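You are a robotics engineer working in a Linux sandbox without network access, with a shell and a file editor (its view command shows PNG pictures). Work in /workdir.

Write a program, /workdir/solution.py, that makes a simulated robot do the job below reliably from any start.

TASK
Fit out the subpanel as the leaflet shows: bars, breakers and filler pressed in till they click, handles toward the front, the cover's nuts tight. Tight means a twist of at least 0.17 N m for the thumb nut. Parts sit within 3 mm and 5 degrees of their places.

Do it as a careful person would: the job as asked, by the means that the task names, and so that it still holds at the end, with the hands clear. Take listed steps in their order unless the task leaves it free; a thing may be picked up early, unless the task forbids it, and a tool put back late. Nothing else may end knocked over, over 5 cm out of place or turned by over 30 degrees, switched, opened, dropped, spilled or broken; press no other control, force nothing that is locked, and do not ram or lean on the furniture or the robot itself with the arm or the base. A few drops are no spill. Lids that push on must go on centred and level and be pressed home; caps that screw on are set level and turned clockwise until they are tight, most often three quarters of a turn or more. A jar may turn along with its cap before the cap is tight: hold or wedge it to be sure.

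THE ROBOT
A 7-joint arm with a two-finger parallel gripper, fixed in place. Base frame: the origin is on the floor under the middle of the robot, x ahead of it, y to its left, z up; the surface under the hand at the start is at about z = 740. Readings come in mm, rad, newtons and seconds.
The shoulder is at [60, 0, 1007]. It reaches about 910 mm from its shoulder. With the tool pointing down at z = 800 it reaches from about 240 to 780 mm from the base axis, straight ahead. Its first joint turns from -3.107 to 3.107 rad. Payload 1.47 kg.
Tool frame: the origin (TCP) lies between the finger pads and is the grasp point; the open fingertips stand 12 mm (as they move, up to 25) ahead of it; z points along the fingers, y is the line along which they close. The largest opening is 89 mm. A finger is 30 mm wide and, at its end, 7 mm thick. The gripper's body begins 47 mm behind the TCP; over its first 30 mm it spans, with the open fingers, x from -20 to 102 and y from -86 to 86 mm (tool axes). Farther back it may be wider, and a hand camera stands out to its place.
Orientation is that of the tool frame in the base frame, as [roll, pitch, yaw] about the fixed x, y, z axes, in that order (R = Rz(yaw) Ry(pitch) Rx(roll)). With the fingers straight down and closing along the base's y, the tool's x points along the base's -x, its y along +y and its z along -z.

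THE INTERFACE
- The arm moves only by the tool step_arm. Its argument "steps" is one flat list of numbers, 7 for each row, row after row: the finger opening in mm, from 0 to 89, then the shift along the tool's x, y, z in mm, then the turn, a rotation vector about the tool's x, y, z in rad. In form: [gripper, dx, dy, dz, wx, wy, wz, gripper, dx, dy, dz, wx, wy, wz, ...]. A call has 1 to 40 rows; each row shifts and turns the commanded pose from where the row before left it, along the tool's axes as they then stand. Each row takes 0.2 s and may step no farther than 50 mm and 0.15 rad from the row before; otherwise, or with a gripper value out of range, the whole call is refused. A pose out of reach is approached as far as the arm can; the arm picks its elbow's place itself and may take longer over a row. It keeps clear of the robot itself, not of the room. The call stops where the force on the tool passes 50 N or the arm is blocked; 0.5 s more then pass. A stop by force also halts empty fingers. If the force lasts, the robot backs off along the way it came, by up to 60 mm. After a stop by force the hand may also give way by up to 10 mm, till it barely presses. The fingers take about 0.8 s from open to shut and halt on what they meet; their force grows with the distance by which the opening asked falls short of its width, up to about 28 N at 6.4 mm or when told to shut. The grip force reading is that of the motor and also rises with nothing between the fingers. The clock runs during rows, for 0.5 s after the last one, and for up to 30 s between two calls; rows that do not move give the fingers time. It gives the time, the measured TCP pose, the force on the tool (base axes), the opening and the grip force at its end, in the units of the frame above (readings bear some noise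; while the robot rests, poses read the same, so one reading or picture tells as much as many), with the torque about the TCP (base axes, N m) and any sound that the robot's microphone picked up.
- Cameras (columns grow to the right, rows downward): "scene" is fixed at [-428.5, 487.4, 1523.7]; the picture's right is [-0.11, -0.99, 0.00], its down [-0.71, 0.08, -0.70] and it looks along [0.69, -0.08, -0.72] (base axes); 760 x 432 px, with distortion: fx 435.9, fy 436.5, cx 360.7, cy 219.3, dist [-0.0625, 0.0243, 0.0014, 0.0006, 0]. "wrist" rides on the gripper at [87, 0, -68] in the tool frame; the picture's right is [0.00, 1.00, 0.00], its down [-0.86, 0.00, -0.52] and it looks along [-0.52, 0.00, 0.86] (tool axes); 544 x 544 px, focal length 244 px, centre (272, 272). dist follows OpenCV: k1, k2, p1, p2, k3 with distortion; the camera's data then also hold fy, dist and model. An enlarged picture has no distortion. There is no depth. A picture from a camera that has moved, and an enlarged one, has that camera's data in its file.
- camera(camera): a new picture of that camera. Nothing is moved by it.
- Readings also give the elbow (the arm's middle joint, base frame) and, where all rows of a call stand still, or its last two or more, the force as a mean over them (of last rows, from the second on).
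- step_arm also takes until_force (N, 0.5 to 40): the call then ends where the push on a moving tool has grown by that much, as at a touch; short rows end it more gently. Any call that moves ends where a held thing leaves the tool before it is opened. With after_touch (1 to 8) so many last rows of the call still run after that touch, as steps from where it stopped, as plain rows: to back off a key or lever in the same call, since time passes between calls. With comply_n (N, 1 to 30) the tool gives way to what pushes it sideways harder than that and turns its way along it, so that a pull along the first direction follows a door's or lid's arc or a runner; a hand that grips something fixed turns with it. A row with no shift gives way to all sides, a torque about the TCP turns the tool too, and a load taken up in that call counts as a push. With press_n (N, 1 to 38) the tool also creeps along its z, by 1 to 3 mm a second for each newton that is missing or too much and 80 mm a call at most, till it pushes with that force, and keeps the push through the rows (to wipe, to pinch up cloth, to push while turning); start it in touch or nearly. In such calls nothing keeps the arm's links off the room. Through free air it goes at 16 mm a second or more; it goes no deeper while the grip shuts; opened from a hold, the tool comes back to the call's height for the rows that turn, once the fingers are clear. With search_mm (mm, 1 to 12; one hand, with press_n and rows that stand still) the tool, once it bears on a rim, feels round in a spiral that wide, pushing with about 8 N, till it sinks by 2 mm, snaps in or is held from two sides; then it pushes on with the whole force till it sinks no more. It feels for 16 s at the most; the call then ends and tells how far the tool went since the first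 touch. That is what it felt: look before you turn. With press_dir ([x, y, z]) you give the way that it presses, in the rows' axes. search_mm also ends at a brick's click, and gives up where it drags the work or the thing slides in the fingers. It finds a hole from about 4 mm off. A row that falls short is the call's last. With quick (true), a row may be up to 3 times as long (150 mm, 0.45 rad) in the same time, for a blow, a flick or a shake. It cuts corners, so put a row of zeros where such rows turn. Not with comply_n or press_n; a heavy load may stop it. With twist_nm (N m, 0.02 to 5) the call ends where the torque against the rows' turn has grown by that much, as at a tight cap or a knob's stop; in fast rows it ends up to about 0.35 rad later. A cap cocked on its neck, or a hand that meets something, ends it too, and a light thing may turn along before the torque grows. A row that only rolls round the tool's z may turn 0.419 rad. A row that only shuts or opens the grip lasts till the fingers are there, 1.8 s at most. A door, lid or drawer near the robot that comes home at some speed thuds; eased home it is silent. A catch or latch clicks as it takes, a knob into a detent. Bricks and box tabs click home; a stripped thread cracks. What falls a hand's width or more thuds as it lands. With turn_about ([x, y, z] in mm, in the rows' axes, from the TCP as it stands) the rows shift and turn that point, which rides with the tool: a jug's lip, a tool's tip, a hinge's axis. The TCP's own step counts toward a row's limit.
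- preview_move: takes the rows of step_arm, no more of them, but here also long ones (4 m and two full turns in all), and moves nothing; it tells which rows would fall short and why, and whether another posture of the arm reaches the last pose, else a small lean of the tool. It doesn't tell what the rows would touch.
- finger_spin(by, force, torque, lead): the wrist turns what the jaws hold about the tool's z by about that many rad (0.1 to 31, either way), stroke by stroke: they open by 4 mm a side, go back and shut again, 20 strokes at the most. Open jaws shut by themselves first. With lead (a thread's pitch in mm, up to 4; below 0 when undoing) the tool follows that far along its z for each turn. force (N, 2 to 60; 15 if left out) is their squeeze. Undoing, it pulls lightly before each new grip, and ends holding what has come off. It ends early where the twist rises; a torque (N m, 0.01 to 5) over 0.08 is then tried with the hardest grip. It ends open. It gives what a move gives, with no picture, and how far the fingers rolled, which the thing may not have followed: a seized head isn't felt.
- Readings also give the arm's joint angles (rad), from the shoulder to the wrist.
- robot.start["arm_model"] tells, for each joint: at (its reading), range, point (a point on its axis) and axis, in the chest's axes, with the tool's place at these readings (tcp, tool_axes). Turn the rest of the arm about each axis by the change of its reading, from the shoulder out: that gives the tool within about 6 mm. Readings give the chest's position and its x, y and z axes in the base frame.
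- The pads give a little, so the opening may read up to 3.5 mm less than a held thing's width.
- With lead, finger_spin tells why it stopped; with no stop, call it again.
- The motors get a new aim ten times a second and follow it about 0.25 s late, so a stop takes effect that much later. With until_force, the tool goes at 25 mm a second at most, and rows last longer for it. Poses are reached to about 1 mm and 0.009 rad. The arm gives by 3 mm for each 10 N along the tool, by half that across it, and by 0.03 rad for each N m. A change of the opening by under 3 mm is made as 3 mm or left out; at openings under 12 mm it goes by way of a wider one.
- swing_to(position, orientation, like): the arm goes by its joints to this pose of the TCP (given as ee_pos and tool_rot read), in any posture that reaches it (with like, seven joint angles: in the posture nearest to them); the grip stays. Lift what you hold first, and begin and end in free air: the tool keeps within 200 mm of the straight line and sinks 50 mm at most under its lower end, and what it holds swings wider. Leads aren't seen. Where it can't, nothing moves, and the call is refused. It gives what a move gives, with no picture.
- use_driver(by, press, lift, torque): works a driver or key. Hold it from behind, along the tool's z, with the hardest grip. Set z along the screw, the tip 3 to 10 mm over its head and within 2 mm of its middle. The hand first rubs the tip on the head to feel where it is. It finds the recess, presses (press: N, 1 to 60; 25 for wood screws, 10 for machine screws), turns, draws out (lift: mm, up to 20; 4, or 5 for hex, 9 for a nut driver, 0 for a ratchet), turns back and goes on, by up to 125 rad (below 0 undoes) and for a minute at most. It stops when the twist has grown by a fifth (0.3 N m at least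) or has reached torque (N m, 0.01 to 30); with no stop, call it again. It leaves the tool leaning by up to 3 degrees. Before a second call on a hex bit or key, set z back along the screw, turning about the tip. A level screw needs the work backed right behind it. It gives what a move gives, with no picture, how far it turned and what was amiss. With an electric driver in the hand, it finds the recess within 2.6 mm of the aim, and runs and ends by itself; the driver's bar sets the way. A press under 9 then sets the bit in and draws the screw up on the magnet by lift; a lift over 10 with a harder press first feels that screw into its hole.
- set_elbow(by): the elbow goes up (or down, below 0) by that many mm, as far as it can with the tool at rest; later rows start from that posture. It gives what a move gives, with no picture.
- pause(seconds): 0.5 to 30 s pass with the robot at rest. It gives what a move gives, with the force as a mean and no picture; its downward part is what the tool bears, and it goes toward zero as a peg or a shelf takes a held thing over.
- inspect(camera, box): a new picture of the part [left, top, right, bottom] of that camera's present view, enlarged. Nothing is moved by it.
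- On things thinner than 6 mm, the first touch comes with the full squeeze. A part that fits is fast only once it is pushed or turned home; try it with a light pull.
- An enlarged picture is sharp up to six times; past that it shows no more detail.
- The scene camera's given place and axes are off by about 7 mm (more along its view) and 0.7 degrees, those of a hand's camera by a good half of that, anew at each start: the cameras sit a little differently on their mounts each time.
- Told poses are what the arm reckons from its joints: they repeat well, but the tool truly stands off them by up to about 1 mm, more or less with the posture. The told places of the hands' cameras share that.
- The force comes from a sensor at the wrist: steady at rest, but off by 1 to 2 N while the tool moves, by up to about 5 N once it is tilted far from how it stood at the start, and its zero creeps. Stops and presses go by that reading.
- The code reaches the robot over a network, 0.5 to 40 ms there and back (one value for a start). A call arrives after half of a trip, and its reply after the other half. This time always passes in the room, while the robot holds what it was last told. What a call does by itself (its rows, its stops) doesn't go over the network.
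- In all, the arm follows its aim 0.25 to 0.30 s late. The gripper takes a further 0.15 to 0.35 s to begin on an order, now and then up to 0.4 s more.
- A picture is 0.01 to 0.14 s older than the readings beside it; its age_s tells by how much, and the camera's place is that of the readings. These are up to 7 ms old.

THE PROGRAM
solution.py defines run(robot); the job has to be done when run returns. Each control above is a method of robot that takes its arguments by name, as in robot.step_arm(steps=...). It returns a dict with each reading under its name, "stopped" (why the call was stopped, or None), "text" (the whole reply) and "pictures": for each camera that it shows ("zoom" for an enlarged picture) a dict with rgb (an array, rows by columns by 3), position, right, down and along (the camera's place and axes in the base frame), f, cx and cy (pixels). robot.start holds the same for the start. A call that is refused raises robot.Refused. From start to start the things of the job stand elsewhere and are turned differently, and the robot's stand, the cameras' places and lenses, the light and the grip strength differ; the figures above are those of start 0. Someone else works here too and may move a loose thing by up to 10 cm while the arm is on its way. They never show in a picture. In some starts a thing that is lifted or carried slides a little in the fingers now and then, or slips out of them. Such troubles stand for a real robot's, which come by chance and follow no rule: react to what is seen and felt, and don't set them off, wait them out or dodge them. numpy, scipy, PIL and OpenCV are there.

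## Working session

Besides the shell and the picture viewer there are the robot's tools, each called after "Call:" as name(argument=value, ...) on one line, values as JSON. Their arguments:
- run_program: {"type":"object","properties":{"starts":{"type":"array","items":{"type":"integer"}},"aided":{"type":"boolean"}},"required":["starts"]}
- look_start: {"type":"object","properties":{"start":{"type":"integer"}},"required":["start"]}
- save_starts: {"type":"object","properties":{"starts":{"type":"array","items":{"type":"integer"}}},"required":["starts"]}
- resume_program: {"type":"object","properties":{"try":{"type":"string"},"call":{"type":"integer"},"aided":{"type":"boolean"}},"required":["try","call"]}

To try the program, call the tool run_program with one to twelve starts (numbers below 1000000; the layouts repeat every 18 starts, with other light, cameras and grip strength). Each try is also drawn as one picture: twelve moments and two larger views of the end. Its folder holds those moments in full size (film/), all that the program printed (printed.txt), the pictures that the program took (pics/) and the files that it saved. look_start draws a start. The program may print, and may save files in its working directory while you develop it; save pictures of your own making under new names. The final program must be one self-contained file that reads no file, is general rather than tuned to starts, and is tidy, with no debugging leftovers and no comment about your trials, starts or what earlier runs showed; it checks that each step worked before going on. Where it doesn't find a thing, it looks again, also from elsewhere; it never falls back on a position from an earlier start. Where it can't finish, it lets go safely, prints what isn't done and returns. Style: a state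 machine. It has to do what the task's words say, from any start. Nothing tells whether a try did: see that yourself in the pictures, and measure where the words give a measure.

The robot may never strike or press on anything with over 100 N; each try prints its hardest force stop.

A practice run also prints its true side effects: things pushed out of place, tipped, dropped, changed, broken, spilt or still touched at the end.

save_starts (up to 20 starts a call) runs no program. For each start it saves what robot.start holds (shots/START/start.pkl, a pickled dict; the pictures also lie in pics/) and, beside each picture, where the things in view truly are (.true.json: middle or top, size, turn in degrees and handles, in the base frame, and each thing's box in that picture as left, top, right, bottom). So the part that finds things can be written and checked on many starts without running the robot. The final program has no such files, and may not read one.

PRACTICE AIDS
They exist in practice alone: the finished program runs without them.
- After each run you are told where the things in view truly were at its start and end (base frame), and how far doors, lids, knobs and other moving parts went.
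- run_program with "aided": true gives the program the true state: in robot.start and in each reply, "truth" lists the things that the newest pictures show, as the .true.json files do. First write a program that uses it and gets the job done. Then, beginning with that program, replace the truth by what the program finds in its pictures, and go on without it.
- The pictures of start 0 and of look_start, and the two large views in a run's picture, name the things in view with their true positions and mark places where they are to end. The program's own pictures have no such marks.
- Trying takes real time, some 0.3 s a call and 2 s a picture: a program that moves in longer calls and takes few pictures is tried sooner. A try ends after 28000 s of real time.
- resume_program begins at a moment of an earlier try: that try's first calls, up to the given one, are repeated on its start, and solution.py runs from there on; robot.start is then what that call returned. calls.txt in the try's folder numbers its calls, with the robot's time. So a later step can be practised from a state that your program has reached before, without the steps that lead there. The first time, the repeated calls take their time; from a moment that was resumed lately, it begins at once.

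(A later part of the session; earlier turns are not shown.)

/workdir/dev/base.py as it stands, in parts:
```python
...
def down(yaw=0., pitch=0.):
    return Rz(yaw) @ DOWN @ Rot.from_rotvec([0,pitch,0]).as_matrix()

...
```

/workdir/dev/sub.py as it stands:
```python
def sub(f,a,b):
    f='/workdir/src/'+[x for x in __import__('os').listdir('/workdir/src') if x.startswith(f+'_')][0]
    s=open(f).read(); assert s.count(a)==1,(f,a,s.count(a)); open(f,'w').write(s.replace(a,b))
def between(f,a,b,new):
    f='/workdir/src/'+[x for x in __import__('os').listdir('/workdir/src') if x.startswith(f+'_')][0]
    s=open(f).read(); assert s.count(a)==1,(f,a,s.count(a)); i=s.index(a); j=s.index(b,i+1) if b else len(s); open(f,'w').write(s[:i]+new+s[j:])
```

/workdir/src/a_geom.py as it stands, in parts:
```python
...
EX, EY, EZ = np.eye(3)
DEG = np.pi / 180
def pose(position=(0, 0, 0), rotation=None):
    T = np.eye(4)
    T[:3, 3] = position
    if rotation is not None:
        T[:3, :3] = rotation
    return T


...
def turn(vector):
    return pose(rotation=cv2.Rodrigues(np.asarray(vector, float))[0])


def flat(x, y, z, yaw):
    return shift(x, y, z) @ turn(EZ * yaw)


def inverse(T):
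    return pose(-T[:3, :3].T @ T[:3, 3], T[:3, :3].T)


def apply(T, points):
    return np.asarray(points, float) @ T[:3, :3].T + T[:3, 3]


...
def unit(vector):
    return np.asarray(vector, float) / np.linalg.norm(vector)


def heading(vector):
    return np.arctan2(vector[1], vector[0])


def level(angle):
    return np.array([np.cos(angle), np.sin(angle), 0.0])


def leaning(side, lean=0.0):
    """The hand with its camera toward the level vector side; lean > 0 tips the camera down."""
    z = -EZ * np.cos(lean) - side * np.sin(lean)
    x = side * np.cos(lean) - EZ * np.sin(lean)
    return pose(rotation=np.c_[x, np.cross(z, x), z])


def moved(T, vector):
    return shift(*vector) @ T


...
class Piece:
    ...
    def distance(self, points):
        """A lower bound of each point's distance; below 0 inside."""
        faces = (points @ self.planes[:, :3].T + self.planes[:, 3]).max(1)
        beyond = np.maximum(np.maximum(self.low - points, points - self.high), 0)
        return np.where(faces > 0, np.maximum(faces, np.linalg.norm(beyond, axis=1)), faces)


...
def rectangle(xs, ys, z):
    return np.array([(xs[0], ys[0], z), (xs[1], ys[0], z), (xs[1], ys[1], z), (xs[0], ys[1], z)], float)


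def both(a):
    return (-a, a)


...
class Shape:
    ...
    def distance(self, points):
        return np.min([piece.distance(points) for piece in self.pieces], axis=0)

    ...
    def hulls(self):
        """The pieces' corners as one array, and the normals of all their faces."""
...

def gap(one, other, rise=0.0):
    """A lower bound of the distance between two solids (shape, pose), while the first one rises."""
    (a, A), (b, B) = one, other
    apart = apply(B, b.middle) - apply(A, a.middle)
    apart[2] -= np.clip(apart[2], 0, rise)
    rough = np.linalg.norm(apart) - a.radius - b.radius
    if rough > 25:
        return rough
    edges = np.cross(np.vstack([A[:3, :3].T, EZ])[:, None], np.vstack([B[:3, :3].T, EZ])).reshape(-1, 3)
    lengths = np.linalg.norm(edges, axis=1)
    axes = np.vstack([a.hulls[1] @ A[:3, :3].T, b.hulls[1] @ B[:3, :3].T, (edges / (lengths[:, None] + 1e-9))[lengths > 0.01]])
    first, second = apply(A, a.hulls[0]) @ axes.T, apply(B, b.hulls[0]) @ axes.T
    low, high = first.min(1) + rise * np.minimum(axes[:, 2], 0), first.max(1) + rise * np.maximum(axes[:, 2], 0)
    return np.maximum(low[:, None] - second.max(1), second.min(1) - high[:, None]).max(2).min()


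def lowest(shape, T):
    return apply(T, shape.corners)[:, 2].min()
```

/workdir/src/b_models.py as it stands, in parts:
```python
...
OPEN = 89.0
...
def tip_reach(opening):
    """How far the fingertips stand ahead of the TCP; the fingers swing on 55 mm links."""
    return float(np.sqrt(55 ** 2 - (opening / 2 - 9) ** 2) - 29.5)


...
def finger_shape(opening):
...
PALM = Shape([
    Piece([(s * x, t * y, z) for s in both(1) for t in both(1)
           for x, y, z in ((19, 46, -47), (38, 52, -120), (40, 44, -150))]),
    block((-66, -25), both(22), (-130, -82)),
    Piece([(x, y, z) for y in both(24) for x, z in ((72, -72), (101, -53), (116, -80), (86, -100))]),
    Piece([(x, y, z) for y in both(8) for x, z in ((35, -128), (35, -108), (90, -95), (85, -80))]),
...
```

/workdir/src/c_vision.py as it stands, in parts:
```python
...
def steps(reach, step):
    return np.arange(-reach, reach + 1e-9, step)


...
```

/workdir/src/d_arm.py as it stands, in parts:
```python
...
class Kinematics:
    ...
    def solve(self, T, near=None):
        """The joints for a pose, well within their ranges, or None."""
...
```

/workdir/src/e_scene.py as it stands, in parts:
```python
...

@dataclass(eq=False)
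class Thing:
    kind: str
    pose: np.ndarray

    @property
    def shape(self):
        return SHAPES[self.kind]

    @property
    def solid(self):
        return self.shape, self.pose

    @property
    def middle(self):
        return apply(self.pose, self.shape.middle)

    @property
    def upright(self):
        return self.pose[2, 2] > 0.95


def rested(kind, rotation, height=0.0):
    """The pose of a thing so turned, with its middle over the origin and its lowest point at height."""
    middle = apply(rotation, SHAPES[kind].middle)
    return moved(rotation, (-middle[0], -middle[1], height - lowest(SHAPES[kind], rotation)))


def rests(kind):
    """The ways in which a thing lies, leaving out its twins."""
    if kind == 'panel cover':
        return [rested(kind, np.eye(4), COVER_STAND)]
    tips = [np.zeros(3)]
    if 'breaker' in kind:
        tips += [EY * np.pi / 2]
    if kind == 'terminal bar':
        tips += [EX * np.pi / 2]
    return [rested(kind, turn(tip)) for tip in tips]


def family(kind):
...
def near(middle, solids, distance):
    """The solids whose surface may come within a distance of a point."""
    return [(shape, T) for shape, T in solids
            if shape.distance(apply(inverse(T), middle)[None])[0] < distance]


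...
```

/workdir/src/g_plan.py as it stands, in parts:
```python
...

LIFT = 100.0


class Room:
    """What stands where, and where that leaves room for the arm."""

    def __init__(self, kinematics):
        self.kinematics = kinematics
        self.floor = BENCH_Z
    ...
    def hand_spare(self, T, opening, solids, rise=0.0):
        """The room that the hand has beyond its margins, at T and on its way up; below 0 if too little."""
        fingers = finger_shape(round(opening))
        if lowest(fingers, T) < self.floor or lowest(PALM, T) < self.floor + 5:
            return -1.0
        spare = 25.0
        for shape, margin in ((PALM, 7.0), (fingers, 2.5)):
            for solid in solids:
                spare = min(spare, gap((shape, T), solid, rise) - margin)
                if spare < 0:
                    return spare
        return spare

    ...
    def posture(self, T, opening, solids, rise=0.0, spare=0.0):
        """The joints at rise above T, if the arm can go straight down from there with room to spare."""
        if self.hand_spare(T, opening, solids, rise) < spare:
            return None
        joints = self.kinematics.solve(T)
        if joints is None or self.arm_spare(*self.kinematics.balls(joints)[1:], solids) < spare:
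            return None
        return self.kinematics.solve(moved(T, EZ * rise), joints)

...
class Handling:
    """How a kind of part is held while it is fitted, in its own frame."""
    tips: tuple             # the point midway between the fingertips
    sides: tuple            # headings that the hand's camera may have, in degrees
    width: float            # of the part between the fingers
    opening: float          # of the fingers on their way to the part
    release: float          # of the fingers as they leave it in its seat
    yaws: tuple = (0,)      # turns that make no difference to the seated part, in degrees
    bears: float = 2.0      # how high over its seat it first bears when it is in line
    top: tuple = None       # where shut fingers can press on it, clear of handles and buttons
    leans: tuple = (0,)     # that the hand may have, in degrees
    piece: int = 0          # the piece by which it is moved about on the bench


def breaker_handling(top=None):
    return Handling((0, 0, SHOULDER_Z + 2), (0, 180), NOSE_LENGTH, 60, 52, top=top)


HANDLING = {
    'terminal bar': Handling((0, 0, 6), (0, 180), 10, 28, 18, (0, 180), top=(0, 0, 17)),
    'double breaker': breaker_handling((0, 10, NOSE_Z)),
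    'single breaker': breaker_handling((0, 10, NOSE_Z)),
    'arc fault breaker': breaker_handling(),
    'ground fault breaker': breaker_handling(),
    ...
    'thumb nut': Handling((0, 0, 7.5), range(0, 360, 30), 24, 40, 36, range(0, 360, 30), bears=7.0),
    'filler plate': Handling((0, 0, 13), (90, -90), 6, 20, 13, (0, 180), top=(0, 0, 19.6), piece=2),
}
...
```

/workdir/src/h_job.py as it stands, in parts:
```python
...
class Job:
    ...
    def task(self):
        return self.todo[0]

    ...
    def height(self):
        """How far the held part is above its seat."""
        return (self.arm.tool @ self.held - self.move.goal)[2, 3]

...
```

```bash
cd /workdir; cat dev/log.py dev/lib.py dev/drops.py dev/sub.py dev/calls.py; cat /tmp/s.py; ls runs
```

```text
# ---- dev logger
import pickle, time, traceback
class Logged:
    def __init__(s, robot):
        s.r = robot; s.Refused = robot.Refused; s.start = robot.start; s.calls = [('start', {}, s.pack(robot.start))]
    def pack(s, rep):
        rep = dict(rep)
        rep['pictures'] = {k: dict(p, rgb=cv2.imencode('.png', np.ascontiguousarray(p['rgb'][..., :3]))[1]) for k, p in rep.get('pictures', {}).items()}
        return rep
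    def __getattr__(s, name):
        def f(**kw):
            try:
                rep = getattr(s.r, name)(**kw)
            except s.Refused as e:
                s.calls.append((name, kw, str(e))); raise
            s.calls.append((name, kw, s.pack(rep)))
            return rep
        return f
_run = run
_print = print
_log = []
def print(*a):
    _print('[%d]' % (len(_log[0].calls) - 1), *a)
def xyt(T): return np.r_[T[:3,3],heading(T[:3,0])/DEG]
def run(robot):
    np.set_printoptions(suppress=True, precision=2, linewidth=170)
    r = Logged(robot); _log[:] = [r]; t = time.process_time()
    try:
        _run(r)
    except Exception:
        _print(traceback.format_exc())
    finally:
        pickle.dump(r.calls, open('log.pkl', 'wb'))
        _print('cpu', round(time.process_time() - t), 'calls', len(r.calls), 'pics', sum(1 for c in r.calls if isinstance(c[2], dict) and c[2]['pictures']))
_plan = Planner.plan
def _logged_plan(self, thing, task):
    r = self.room; t = time.process_time()
    name = lambda s: [k for k, v in SHAPES.items() if v is s][0]
    state = dict(panel=self.panel, clearings=self.clearings, floor=r.floor, fixed=[(name(s), T) for s, T in r.fixed[1:]], boards=[(s.high[0] - 10, T) for s, T in r.boards],
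                 stand=[T for s, T in r.stand], loose=[(x.kind, x.pose.copy()) for x in r.loose], thing=r.loose.index(thing), task=TASKS.index(task))
    pickle.dump(state, open('plan%d.pkl' % (len(_log[0].calls) - 1), 'wb'))
    return _plan(self, thing, task)
Planner.plan = _logged_plan
import glob,pickle,sys,os,json,time
for _f in sorted(glob.glob('/workdir/src/[a-y]_*.py')): exec(compile(open(_f).read(),_f,'exec'))
np.set_printoptions(suppress=True,precision=3,linewidth=170)
CAM=pose((87.04,0,-67.47),np.c_[EY,(-.8559,0,-.5171),(-.5171,0,.8559)])
def loadv(f,mount=np.eye(4),gap=None):
    pic,rep=pickle.load(open(f,'rb'))[:2]
    told=pose(pic['position'],Rotation.from_matrix(np.c_[pic['right'],pic['down'],pic['along']]).as_matrix())
    v=View(pic,told@inverse(CAM),gap or rep.get('finger_gap',88),mount); v.name=os.path.basename(f)[:-4]; v.rep=rep
    return v
def overlay(v,items=(),scale=1.,gam=.7,hand=False,others=()):
    im=(255*(v.rgb/255.)**gam).astype(np.uint8)
    if hand:
        m=v.hand_mask(0.01).astype(np.uint8); im[cv2.morphologyEx(m,cv2.MORPH_GRADIENT,np.ones((2,2)))>0]=(0,255,255)
    im=cv2.resize(im,None,fx=scale,fy=scale,interpolation=cv2.INTER_CUBIC)
    for shape,T in items:
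        f=EdgeFit(shape,[v],None,[1],others,margin=1); w=f.visible(v,inverse(v.camera)@T)[0]
        for u in (v.project(apply(T,shape.points[w>0]))+.5)*scale-.5: cv2.circle(im,(int(u[0]*8),int(u[1]*8)),5,(255,0,255),-1,cv2.LINE_AA,3)
    return im
def show(ims,cols,f='/tmp/m.png'):
    h=max(i.shape[0] for i in ims); w=max(i.shape[1] for i in ims)
    out=np.zeros((h*((len(ims)+cols-1)//cols),w*cols,3),np.uint8)
    for j,i in enumerate(ims):
        if i.ndim==2: i=np.repeat(i[...,None],3,2)
        out[j//cols*h:j//cols*h+i.shape[0],j%cols*w:j%cols*w+i.shape[1]]=i
    cv2.imwrite(f,out[:,:,::-1])
def xyt(T): return np.r_[T[:3,3],heading(T[:3,0])/DEG]
def loadlog(d):
    C=pickle.load(open(f'/workdir/runs/{d}/log.pkl','rb'))
    return C
def unpack(rep):
    if isinstance(rep,str): return rep
    rep=dict(rep); rep['pictures']={k:dict(p,rgb=cv2.imdecode(p['rgb'],cv2.IMREAD_COLOR)) for k,p in rep['pictures'].items()}
    return rep
def logviews(C,mount=np.eye(4),only=None):
    out=[]
    for i,(n,kw,rep) in enumerate(C):
        if isinstance(rep,str): continue
        if 'ee_pos' in rep: last=rep
        if n in('camera','inspect') and (only is None or i in only):
            r=unpack(rep); tool=pose(last['ee_pos'],Rotation.from_euler('xyz',last['tool_rot']).as_matrix())
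            v=View(list(r['pictures'].values())[0],tool,last['finger_gap'],mount); v.n=i; v.kind=n; v.truth=r.get('truth'); out.append(v)
    return out
def survey(d):
    """panel, mount, survey views, truth"""
    f=f'/workdir/runs/{d}/cal.pkl'; C=loadlog(d); V=logviews(C); B=[v for v in V if v.kind=='inspect']
    if not os.path.exists(f):
        T=spot_box([v for v in V if v.n<B[0].n][-1])[0]; T=fit_resting(BOX,T,B[:1],reach=14,lift=10)[0]
        pickle.dump(calibrate(T,B)[:2],open(f,'wb'))
    P,M=pickle.load(open(f,'rb'))
    for v in V: v.camera=v.tool@CAMERA@M
    s=int(d.split('start')[1])%18
    truth=json.load(open(f'/workdir/shots/{s}/pics/000_scene.true.json'))['things']
    return P,M,[v for v in V if v.n>B[-1].n],truth
def loadplan(d,n):
    s=pickle.load(open(f'/workdir/runs/{d}/plan{n}.pkl','rb')); room=Room(Kinematics(loadlog(d)[0][2]))
    room.floor=s['floor']; room.fixed=[(BOX,s['panel'])]+[(SHAPES[k],T) for k,T in s['fixed']]; room.boards=[(board_shape(w),T) for w,T in s['boards']]
    room.stand=[(STAND,T) for T in s['stand']]; room.loose=[Thing(*x) for x in s['loose']]
    pl=Planner(room,s['panel']); pl.clearings=s['clearings']
    return pl,room.loose[s['thing']],TASKS[s['task']]
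def lean_of(T): return round(np.degrees(np.arcsin(-T[2,0])))


# ---- dev: drop parts into the box and take pictures
def _collect(self):
    rng = np.random.default_rng(int(abs(self.panel[0, 3]) * 10))
    room, arm = self.room, self.arm
    n = lambda: len(_log[0].calls) - 1
    out = []
    def views():
        a = n(); self.box_views(); return a, n()
    last = views()
    order = list(room.loose); rng.shuffle(order)
    order.sort(key=lambda t: t.kind == 'panel cover')
    for thing in order:
        try:
            self.thing = thing
            self.todo = [t for t in TASKS if t.kind == thing.kind][:1]
            self.study()
            solids = room.solids(thing)
            move = self.planner.fitting(thing, self.task, solids)
            if move is None:
                move = next((m for m in self.planner.grips(thing, False) if room.posture(thing.pose @ m.hold, m.opening, solids, LIFT) is not None), None)
                if move is None: continue
                move.goal = moved(thing.pose, (0, 0, 0))
            self.move = move
            self.approach(); self.take(); self.rise(110)
            goal = move.goal.copy()
            goal[:3, 3] += apply(self.panel, (rng.uniform(-120, 120), rng.uniform(-80, 60), 0)) - apply(goal, thing.shape.middle)
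            goal = moved(goal, EZ * (room.floor + 115 - lowest(thing.shape, goal)))
            c = goal[:3, 3]; goal = shift(*c) @ turn(EZ * rng.uniform(-.5, .5)) @ shift(*-c) @ goal
            self.travel(goal @ move.hold)
            arm.grip = min(OPEN, move.width + 25); d = rng.normal(size=2) * 5
            arm.rows([np.r_[d, 0, 0, 0, 0]] * 4); arm.stay(3)
            self.held = None; room.loose.remove(thing)
            self.rise(30)
            now = views()
            out.append((thing.kind, last, now)); last = now
            print('dropped', out[-1])
        except Setback as e:
            print('setback', e); self.held = None; self.rise(50)
        pickle.dump((self.panel, arm.mount, out), open('drops.pkl', 'wb'))
Job.choose = _collect
def sub(f,a,b):
    f='/workdir/src/'+[x for x in __import__('os').listdir('/workdir/src') if x.startswith(f+'_')][0]
    s=open(f).read(); assert s.count(a)==1,(f,a,s.count(a)); open(f,'w').write(s.replace(a,b))
def between(f,a,b,new):
    f='/workdir/src/'+[x for x in __import__('os').listdir('/workdir/src') if x.startswith(f+'_')][0]
    s=open(f).read(); assert s.count(a)==1,(f,a,s.count(a)); i=s.index(a); j=s.index(b,i+1) if b else len(s); open(f,'w').write(s[:i]+new+s[j:])
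exec(open('/workdir/dev/lib.py').read())
C=loadlog(sys.argv[1]); a,b=int(sys.argv[2]),int(sys.argv[3])
for i in range(a,min(b+1,len(C))):
    n,kw,r=C[i]
    k={x:(np.round(y,2).tolist() if x!='steps' else (len(y)//7,y[0],np.round(np.reshape(y,(-1,7))[:,1:].sum(0),2).tolist())) for x,y in kw.items() if x not in('camera','orientation','press_dir')}
    if n in('pause',): continue
    print(i,n,k,'->',r if isinstance(r,str) else [r.get(x) for x in ('ee_pos','wrist_force','finger_gap')+(('joint angles',) if len(sys.argv)>4 else ())]+[(r['stopped'] or '')[:90]]+[l[:160] for l in r['text'].split('\n') if l.split(':')[0] not in ('time_s','ee_pos','tool_rot','wrist_force','moment','finger_gap','finger_force','joint angles','elbow','chest position','chest axes',"joints allow a turn about the tool's z of") and not l.startswith(('stopped','mean')) and 'ee_pos' in r])
exec(open('/workdir/dev/lib.py').read())
ims=[]
for d in sys.argv[1:]:
    C=loadlog(d); P,M,D=pickle.load(open(f'runs/{d}/drops.pkl','rb'))
    for kind,a,b in D[:-1]:
        A,B=[logviews(C,M,range(x[0]+1,x[1]+1))[-4:] for x in (a,b)]
        t=time.time(); clues=[Clue(v,[],u) for u,v in zip(A,B)]
        sh=SHAPES[kind]; R=seek(kind,clues,P[:3,3],180,P[2,3],[(BOX,P)],np.random.default_rng(0)); th=R[0][1]
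        print(d,kind,[np.round([r[0],*r[2:]],2).tolist() for r in R[:3]],apply(inverse(P),th.middle),round(time.time()-t,1))
        for v in B[1:3]:
            c=v.project(th.middle); x,y=np.clip(c,100,444).astype(int)
            ims.append(overlay(v,[th.solid],1.4,.6)[int(1.4*y)-140:int(1.4*y)+140,int(1.4*x)-140:int(1.4*x)+140])
show(ims,6)
002_start1
003_start1
004_start1
005_start1
006_start1
007_start1
008_start1
009_start1
010_start1
011_start1
012_start0
012_start1
012_start2
012_start3
012_start4
012_start5
012_start6
012_start7
012_start8
013_start1
013_start9
014_start1
014_start9
015_start1
015_start9
016_start10
016_start11
016_start12
016_start13
017_start1
017_start9
```

```bash
cd /workdir; grep -h "study" runs/01[4567]*/printed.txt | sed -E 's/^\[[0-9]+\] study //; s/\[[^]]*\] ([0-9.]+) .*/\1/' | awk '{k=$1" "$(NF-1); a[k]=a[k]" "$NF} END{for(k in a) print k":"a[k]}'; grep -h "Setback" runs/016*/printed.txt | cut -c1-170; ls runs/016_start11 runs/016_start11/film
```

```text
terminal False: 0.56 0.49 0.52 0.48 0.51 0.53 0.52 0.5 0.48 0.51 0.49 0.5 0.5 0.68 0.66 0.56 0.54 0.55 0.65 0.65 0.69 0.67 0.59 0.52 0.57 0.61 0.56 0.67 0.67 0.72 0.7 0.59 0.65 0.57 0.55 0.68 0.66
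panel True: 0.59 0.57 0.57 0.56 0.57 0.62
arc False: 0.52 0.54 0.58 0.5
filler True: 0.46 0.61 0.63 0.69 0.45 0.61
double False: 0.54
ground False: 0.61 0.53
single True: 0.61 0.53 0.59 0.59 0.73 0.52 0.65 0.46 0.63 0.61 0.77 0.62 0.68 0.67 0.67 0.67 0.71 0.54 0.58 0.64 0.61
double True: 0.54 0.57 0.66 0.62 0.47 0.55 0.52 0.65 0.6 0.62 0.55 0.58
thumb True: 0.48 0.49 0.63 0.63 0.57 0.56 0.62 0.65 0.64 0.54 0.53 0.63 0.61
ground True: 0.58 0.48 0.47 0.48 0.58 0.48
arc True: 0.59 0.49 0.61 0.52 0.45 0.49 0.59 0.49 0.6 0.61 0.56 0.63 0.62 0.6 0.52 0.58
terminal True: 0.75 0.61 0.61 0.77 0.76 0.71 0.67 0.71 0.72 0.81 0.8 0.8 0.7 0.77 0.73
single False: 0.56
[120] Setback in set_down: the terminal bar is not in the fingers as it should be
[233] Setback in carry: the arm did not get there (the held thing left the tool; the commanded pose is now the measured one)
[326] Setback in carry: the arm did not get there (the held thing left the tool; the commanded pose is now the measured one)
[392] Setback in choose: no arc fault breaker is in sight
[422] Setback in choose: no arc fault breaker is in sight
[451] Setback in choose: no arc fault breaker is in sight
[480] Setback in choose: no arc fault breaker is in sight
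[154] Setback in choose: no terminal bar is in sight
[295] Setback in take: the double breaker is not in the fingers as it should be
[469] Setback in take: the hand did not get there (stopped in row 3: the held thing left the tool; the commanded pose is now the measured one)
[524] Setback in take: the hand did not get there (stopped in row 3: the held thing left the tool; the commanded pose is now the measured one)
[637] Setback in choose: no single breaker is in sight
[718] Setback in carry: the single breaker is not in the fingers as it should be
[134] Setback in take: the terminal bar is not in the fingers as it should be
[561] Setback in carry: there is no clear way for the arm
[600] Setback in carry: there is no clear way for the arm
[639] Setback in carry: there is no clear way for the arm
[673] Setback in carry: there is no clear way for the arm
runs/016_start11:
cal.pkl
calls.txt
film
film.png
log.pkl
pics
plan123.pkl
plan191.pkl
plan219.pkl
plan257.pkl
plan288.pkl
plan332.pkl
plan375.pkl
plan413.pkl
plan455.pkl
plan506.pkl
plan561.pkl
plan602.pkl
plan66.pkl
plan674.pkl
plan707.pkl
plan756.pkl
plan804.pkl
plan834.pkl
plan867.pkl
plan901.pkl
plan96.pkl
printed.txt
solution.py

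runs/016_start11/film:
00_0s.png
01_51s.png
02_89s.png
03_151s.png
04_220s.png
05_348s.png
06_492s.png
07_712s.png
08_835s.png
09_1027s.png
10_1254s.png
11_1607s.png
```

View /workdir/start0/pics/000_scene.png

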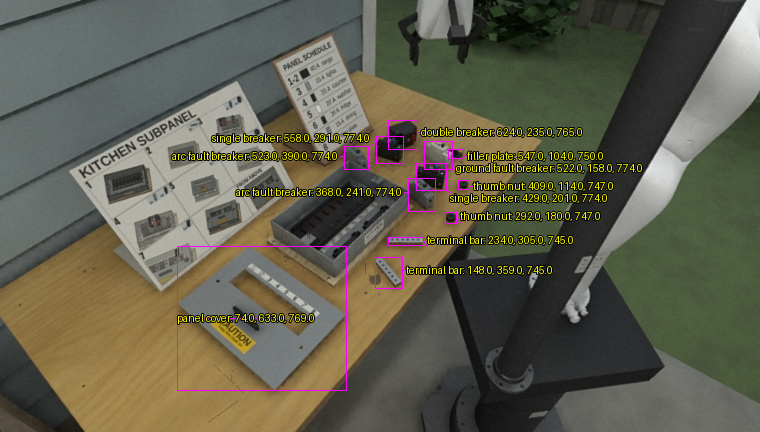

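```bash
cd /workdir; cp -r src /tmp/src_v2; cat > /tmp/e.py <<'EOF'
exec(open('/workdir/dev/sub.py').read())
# ---- geometry
between('a','def gap(one, other','def lowest','''def gap(one, other, way=EZ, far=0.0):
    """A lower bound of the distance between two solids (shape, pose), while the first one goes so far that way."""
    (a, A), (b, B) = one, other
    apart = apply(B, b.middle) - apply(A, a.middle)
    rough = np.linalg.norm(apart - way * np.clip(apart @ way, 0, far)) - a.radius - b.radius
    if rough > 25:
        return rough
    edges = np.cross(np.vstack([A[:3, :3].T, way])[:, None], np.vstack([B[:3, :3].T, way])).reshape(-1, 3)
    lengths = np.linalg.norm(edges, axis=1)
    axes = np.vstack([a.hulls[1] @ A[:3, :3].T, b.hulls[1] @ B[:3, :3].T, edges[lengths > 0.01]])
    axes /= np.linalg.norm(axes, axis=1)[:, None]
    first, second = apply(A, a.hulls[0]) @ axes.T, apply(B, b.hulls[0]) @ axes.T
    low, high = first.min(1) + far * np.minimum(axes @ way, 0), first.max(1) + far * np.maximum(axes @ way, 0)
    return np.maximum(low[:, None] - second.max(1), second.min(1) - high[:, None]).max(2).min()


''')
sub('a','''def moved(T, vector):''','''def way_up(across):
    """The steepest direction that is square to another."""
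    return unit(EZ - across * across[2])


def moved(T, vector):''')
# ---- room
sub('g','''        fingers = finger_shape(round(opening))
        if lowest(fingers, T) < self.floor or lowest(PALM, T) < self.floor + 5:
            return -1.0
        spare = 25.0
        for shape, margin in ((PALM, 7.0), (fingers, 2.5)):
            for solid in solids:
                spare = min(spare, gap((shape, T), solid, rise) - margin)
                if spare < 0:''','''        fingers, up = finger_shape(round(opening)), way_up(T[:3, 1])
        if lowest(fingers, T) < self.floor or lowest(PALM, T) < self.floor + 5:
            return -1.0
        spare = 25.0
        for shape, margin in ((PALM, 6.0), (fingers, 2.0)):
            for solid in solids:
                spare = min(spare, gap((shape, T), solid, up, rise) - margin)
                if spare < 0:''')
sub('g','''        return self.kinematics.solve(moved(T, EZ * rise), joints)''','''        return self.kinematics.solve(above(T, rise), joints)''')
sub('g','''LIFT = 100.0

''','''LIFT = 100.0


def above(hand, height):
    """The hand drawn back as steeply as its fingers can slide off what is between them."""
    return moved(hand, way_up(hand[:3, 1]) * height)

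''')
sub('g','''    piece: int = 0          # the piece by which it is moved about on the bench
''','''    pieces: tuple = (0,)    # the pieces by which it may be moved about
''')
sub('g','NOSE_LENGTH, 60, 52, top=top)','NOSE_LENGTH, 60, 52, top=top, pieces=(0, 1))')
sub('g','piece=2),','pieces=(0, 1, 2)),')
between('g','@dataclass\nclass Move:',None,'''@dataclass
class Move:
    """One trip of a thing in the fingers."""
    thing: Thing
    hold: np.ndarray            # the hand's pose in the thing's frame
    width: float
    opening: float
    goal: np.ndarray = None     # the thing's pose when the fingers open
    rest: np.ndarray = None     # its pose after that, if it is set down on the bench


def pinch(tips, side, width, lean=0.0):
    """The hand's pose with its fingertips at a point."""
    T = leaning(side, lean)
    return moved(T, tips - T[:3, 2] * tip_reach(width))


def pad_cover(hold, width, face):
    """How well the finger pads cover a convex face, from 0 to 1; 0 if the patch is too small to hold by."""
    face = cv2.convexHull(np.float32(apply(inverse(hold), face)[:, [0, 2]]))
    tip = tip_reach(width)
    area = cv2.intersectConvexConvex(face, np.float32(rectangle(both(15), (tip - 30, tip), 0)[:, :2]))[0]
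    return area / np.prod(np.minimum(cv2.minAreaRect(face)[1], 28)) if area > 40 else 0.0


def pinch_faces(thing):
    """Each way in which the fingers can close on a thing: the line, the piece's width, its middle and its face."""
    lines = [s * axis for axis in np.eye(3) for s in both(1)]
    if thing.kind == 'thumb nut':
        lines = [level(angle) for angle in np.arange(16) * np.pi / 8] + [EZ, -EZ]
    for line, i in itertools.product(lines, HANDLING[thing.kind].pieces):
        corners = thing.shape.pieces[i].corners
        depths = corners @ line
        if abs(thing.pose[2, :3] @ line) < 0.75 and np.ptp(depths) < OPEN - 8:
            face = corners[depths > depths.max() - 1.6]
            yield line, np.ptp(depths), face.mean(0) + line * (corners.mean(0) - face.mean(0)).dot(line), face


def stable_ups(kind, line):
    """The directions in a thing, square to a line, that may point up when it is set down."""
    ups = [EZ]
    if 'breaker' in kind:
        ups += [EX, -EX, EY, -EY]
    if kind == 'terminal bar':
        ups += [EY, -EY]
    if kind == 'thumb nut':
        ups += [np.cross(line, EZ), np.cross(EZ, line), -EZ]
    return [up for up in ups if up.any() and abs(up @ line) < 0.1]


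class Planner:
    """Chooses the next move for a thing: into its seat, upright, or to where there is room for that."""

    def __init__(self, room, panel):
        self.room, self.panel, self.clearings = room, panel, None
        self.failures = []          # poses of the hand at which taking a thing went wrong

    def plan(self, thing, task):
        solids = self.room.solids(thing)
        astray = not thing.rests_at(self.room.floor) and thing.kind != 'panel cover'
        move = not astray and self.fitting(thing, task, solids)
        if move or thing.kind == 'panel cover':
            return move

        def fits(later):
            return not later.upright or later.kind != task.kind or self.fitting(later, task, solids, 5)

        def takes(move, T):
            return self.room.posture(T @ move.hold, move.opening, solids, LIFT, 5) is not None

        move = self.setting_down(self.grips(thing, True, solids), fits)
        if not move and (astray or thing.upright):
            move = self.moving(thing, fits)
        elif not move:
            flips = (flip for flip in self.grips(thing, True, []) if self.setting_down([flip], fits))
            flips = list(itertools.islice(flips, 8))
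            move = self.moving(thing, lambda later: any(takes(flip, later.pose) for flip in flips))
        for other in sorted(self.room.loose, key=lambda other: gap(other.solid, thing.solid)):
            if not move and other is not thing and other.kind != 'panel cover' and gap(other.solid, thing.solid) < 80:
                move = self.moving(other, lambda later: gap(later.solid, thing.solid) > 150)
        return move

    def failed(self, hand):
        """How often a grip like this one has gone wrong."""
        return sum(np.abs((hand - other)[:3] * (25, 25, 25, 1)).max() < 6 for other in self.failures)

    def fitting(self, thing, task, solids, spare=0):
        """The move that takes an upright thing to its seat, or None."""
        if not thing.upright:
            return None
        how = HANDLING[thing.kind]
        options = []
        for side, lean in itertools.product(np.multiply(how.sides, DEG), np.multiply(how.leans, DEG)):
            hold = pinch(how.tips + EX * task.aside + EZ * 15 * np.sin(abs(lean)), level(side), how.width, lean)
            hand = thing.pose @ hold
            options.append((min(12, self.room.hand_spare(hand, how.opening, solids, LIFT)) - 100 * abs(lean)
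                            + hand[:3, 0] @ self.room.kinematics.outward(thing.middle), hold))
        for _, hold in sorted(options, key=lambda option: -option[0]):
            hand = thing.pose @ hold
            if self.failed(hand) > 1 or self.room.posture(hand, how.opening, solids, LIFT, spare) is None:
                continue
            goals = [self.panel @ flat(*task.seat, yaw * DEG) for yaw in how.yaws]
            for goal in sorted(goals, key=lambda T: -(T @ hold)[:3, 0] @ self.room.kinematics.outward(T[:3, 3])):
                if self.room.posture(goal @ hold, how.release, self.room.boards, LIFT) is not None:
                    return Move(thing, hold, how.width, how.opening, goal)
        return None

    def grips(self, thing, tipping, solids):
        """Moves that set a thing down about as it lies, or else tipped toward upright; the best first,
        with their goal and rest given over the origin. A tipped thing may be let go short of its rest."""
        found = []
        for line, width, middle, face in pinch_faces(thing):
            up = thing.pose[:3, :3].T @ way_up(thing.pose[:3, :3] @ line)
            side = np.cross(line, up)
            levelled = pose(rotation=[side, line, up])
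            offset = np.ptp(face @ side) / 2
            ups = [u for u in stable_ups(thing.kind, line) if tipping == (turns(u[2]) < turns(thing.pose[2, 2]))]
            for goal_up in ups if tipping else [u for u in ups if u @ up > 0.7] or [up]:
                swing = -np.arctan2(goal_up @ side, goal_up @ up)
                rest = rested(thing.kind, turn(EY * swing) @ levelled)
                topple = np.arctan2(np.ptp(apply(rest, thing.shape.corners)[:, 0]) / 2,
                                    apply(rest, thing.shape.middle)[2])
                variants = {(0, s * along) for along in (0, max(offset - 18, 0), offset * (offset > 25))
                            for s in both(1)}
                for lean, (short, along) in itertools.product(np.arange(-70, 31, 5 if tipping else 10) * DEG,
                                                              [(0, 0), (0.3, 0), (0.55, 0)] if tipping else variants):
                    turned = swing - np.sign(swing) * short * topple
                    if not -72 * DEG < lean + turned < 32 * DEG:
                        continue
                    goal = rested(thing.kind, turn(EY * turned) @ levelled)
                    tips = apply(levelled, middle) + EX * along
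                    moves = [self.cleared(Move(thing, inverse(levelled) @ pinch(
                        tips + leaning(EX, lean)[:3, 2] * depth, EX, width, lean), width, 0, goal, rest), face, solids)
                        for depth in (12, 0, -10)]
                    cover, move = max(moves, key=lambda option: option[0])
                    if cover > 0.24:
                        found.append((cover - 0.5 * short - 0.3 * abs(lean) - 0.2 * abs(lean + turned)
                                      - 0.015 * abs(along) - 0.5 * self.failed(thing.pose @ move.hold)
                                      - 0.3 * abs(thing.pose[2, :3] @ line) + 0.01 * move.opening - 0.01 * width, move))
        return [move for _, move in sorted(found, key=lambda option: -option[0])]

    def cleared(self, move, face, solids):
        """How well the pads cover a face, and the move, once the hand is drawn back clear of the bench at both
        ends of the move, of the thing's ledges and of other solids."""
        thing, hold, shut = move.thing, move.hold, finger_shape(round(move.width))
        solids = near(thing.middle, solids, 260)
        for T, floor in ((thing.pose, self.room.floor + 1.5), (move.goal, 0.5)) * 2:
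            lack = max(floor - lowest(shut, T @ hold), floor + 5 - lowest(PALM, T @ hold))
            hold = moved(hold, T[2, :3] * max(lack, 0))
        up = thing.pose[:3, :3].T @ way_up((thing.pose @ hold)[:3, 1])
        while (cover := pad_cover(hold, move.width, face)) > 0.24:
            if gap((finger_shape(round(move.width) + 4), hold), (thing.shape, np.eye(4)), up, LIFT) > 1.2:
                for opening in np.minimum(OPEN, move.width + np.array([14, 8])):
                    if (self.room.hand_spare(thing.pose @ hold, opening, solids, LIFT) >= 0
                            and gap((PALM, hold), (thing.shape, np.eye(4))) > 4):
                        return cover, replace(move, hold=hold, opening=opening)
            hold = moved(hold, up * 2)
        return 0.0, move

    def moving(self, thing, good):
        """A move that sets a thing down about as it lies, but in a good place; or None."""
        return self.setting_down(self.grips(thing, False, self.room.solids(thing)), good)

    def setting_down(self, moves, good):
        """The first of some moves of one thing for which there is a good place on the bench, or None."""
        if not moves:
            return None
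        thing = moves[0].thing
        solids = self.room.solids(thing)
        moves = (move for move in moves if self.room.posture(thing.pose @ move.hold, move.opening, [], LIFT) is not None)
        for spare, move, spot in itertools.product((12, 0), itertools.islice(moves, 12), self.spots(thing, solids)):
            outward = self.room.kinematics.outward(spot)
            facing = heading(outward) - heading((move.goal @ move.hold)[:3, 1]) + np.pi / 2
            for swivel in sorted(steps(150, 30) * DEG, key=abs):
                place = flat(*spot[:2], self.room.floor, facing + swivel)
                if self.room.posture(place @ move.goal @ move.hold, move.opening, solids, LIFT, spare) is None:
                    continue
                if good(Thing(thing.kind, place @ move.rest)):
                    return replace(move, goal=place @ move.goal, rest=place @ move.rest)
        return None

    def spots(self, thing, solids):
        """Free points of the bench within easy reach, the best first. The way there should not cross the work."""
        points, widths = self.clearings
        distances = np.min([shape.distance(apply(inverse(T), points + EZ * 6)) for shape, T in solids], axis=0)
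        free = np.minimum(distances, widths) - thing.shape.radius
        reach = np.linalg.norm((points - self.room.kinematics.shoulder)[:, :2], axis=1)
        ways = np.linspace(points, (*thing.middle[:2], self.room.floor), 12) + EZ * 6
        crossing = sum(np.mean([shape.distance(apply(inverse(T), way)) < 0 for way in ways], axis=0)
                       for shape, T in self.room.fixed[:1] + self.room.stand)
        cost = (np.abs(reach - 480) / 100 + np.linalg.norm(points - thing.middle, axis=1) / 300
                - np.minimum(free, 60) / 25 + 4 * crossing)
        usable = np.flatnonzero((free > 8) & (reach > 280) & (reach < 660))
        chosen = []
        for point in points[usable[np.argsort(cost[usable])]]:
            if all(np.linalg.norm(point - other) > 55 for other in chosen):
                chosen.append(point)
        return chosen[:14]
''')
# ---- scene
sub('e','''        return self.pose[2, 2] > 0.95

''','''        return turns(self.pose[2, 2]) == 0

    def rests_at(self, height):
        """Whether the thing lies squarely on a level surface at this height."""
        square = abs(self.pose[2, 2]) < 0.01 or np.abs(self.pose[2, :3]).max() > 0.9999
        return square and abs(lowest(*self.solid) - height) < 1


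def turns(cosine):
    """How many quarter turns it takes to stand a thing up, by the cosine of its tilt."""
    return int(round(1 - cosine))

''')
EOF
python /tmp/e.py; cat /tmp/p.py | head -30
```

```text
exec(open('/workdir/dev/lib.py').read())
W=[t.kind for t in TASKS]
def lean_of(T): return round(np.degrees(np.arcsin(-T[2,0])))
for d in sys.argv[1:]:
    P,M,V,truth=survey(d); s=int(d.split('start')[1])%18
    B=BenchMap(P,V); room=Room(Kinematics(pickle.load(open(f'/workdir/shots/{s}/start.pkl','rb'))))
    room.floor=P[2,3]; room.fixed=[(BOX,P)]; room.boards=B.boards(); room.loose=find_things(B,W,room.fixed+room.boards)
    pl=Planner(room,P); pl.clearings=B.clearings(room.loose); out=[]
    for task in TASKS:
        th=min((t for t in room.loose if t.kind==task.kind),key=lambda t:not t.upright)
        for k in range(5):
            t0=time.time(); m=pl.plan(th,task); dt=time.time()-t0
            if m is None: out.append(f'{task.name}: NO PLAN {dt:.1f} r={np.linalg.norm((th.middle-room.kinematics.shoulder)[:2]):.0f}'); break
            if m.rest is None: break
            c=apply(m.thing.pose,m.thing.shape.pieces[HANDLING[m.thing.kind].piece].corners)
            out.append(f"{task.name[:10]}{'' if m.thing is th else ' OTHER'}: lean {lean_of(m.thing.pose@m.hold)}->{lean_of(m.goal@m.hold)} w{m.width:.0f} share {pad_share(m.thing.pose@m.hold,m.width,c):.2f} {apply(inverse(P),m.thing.middle)[:2].round()}->{apply(inverse(P),m.rest[:3,3])[:2].round()} {dt:.1f}s")
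            m.thing.pose=m.rest
        room.loose.remove(th); room.fixed.append((th.shape,P@shift(*task.seat)))
    print(d,*out,sep='\n   ')
```

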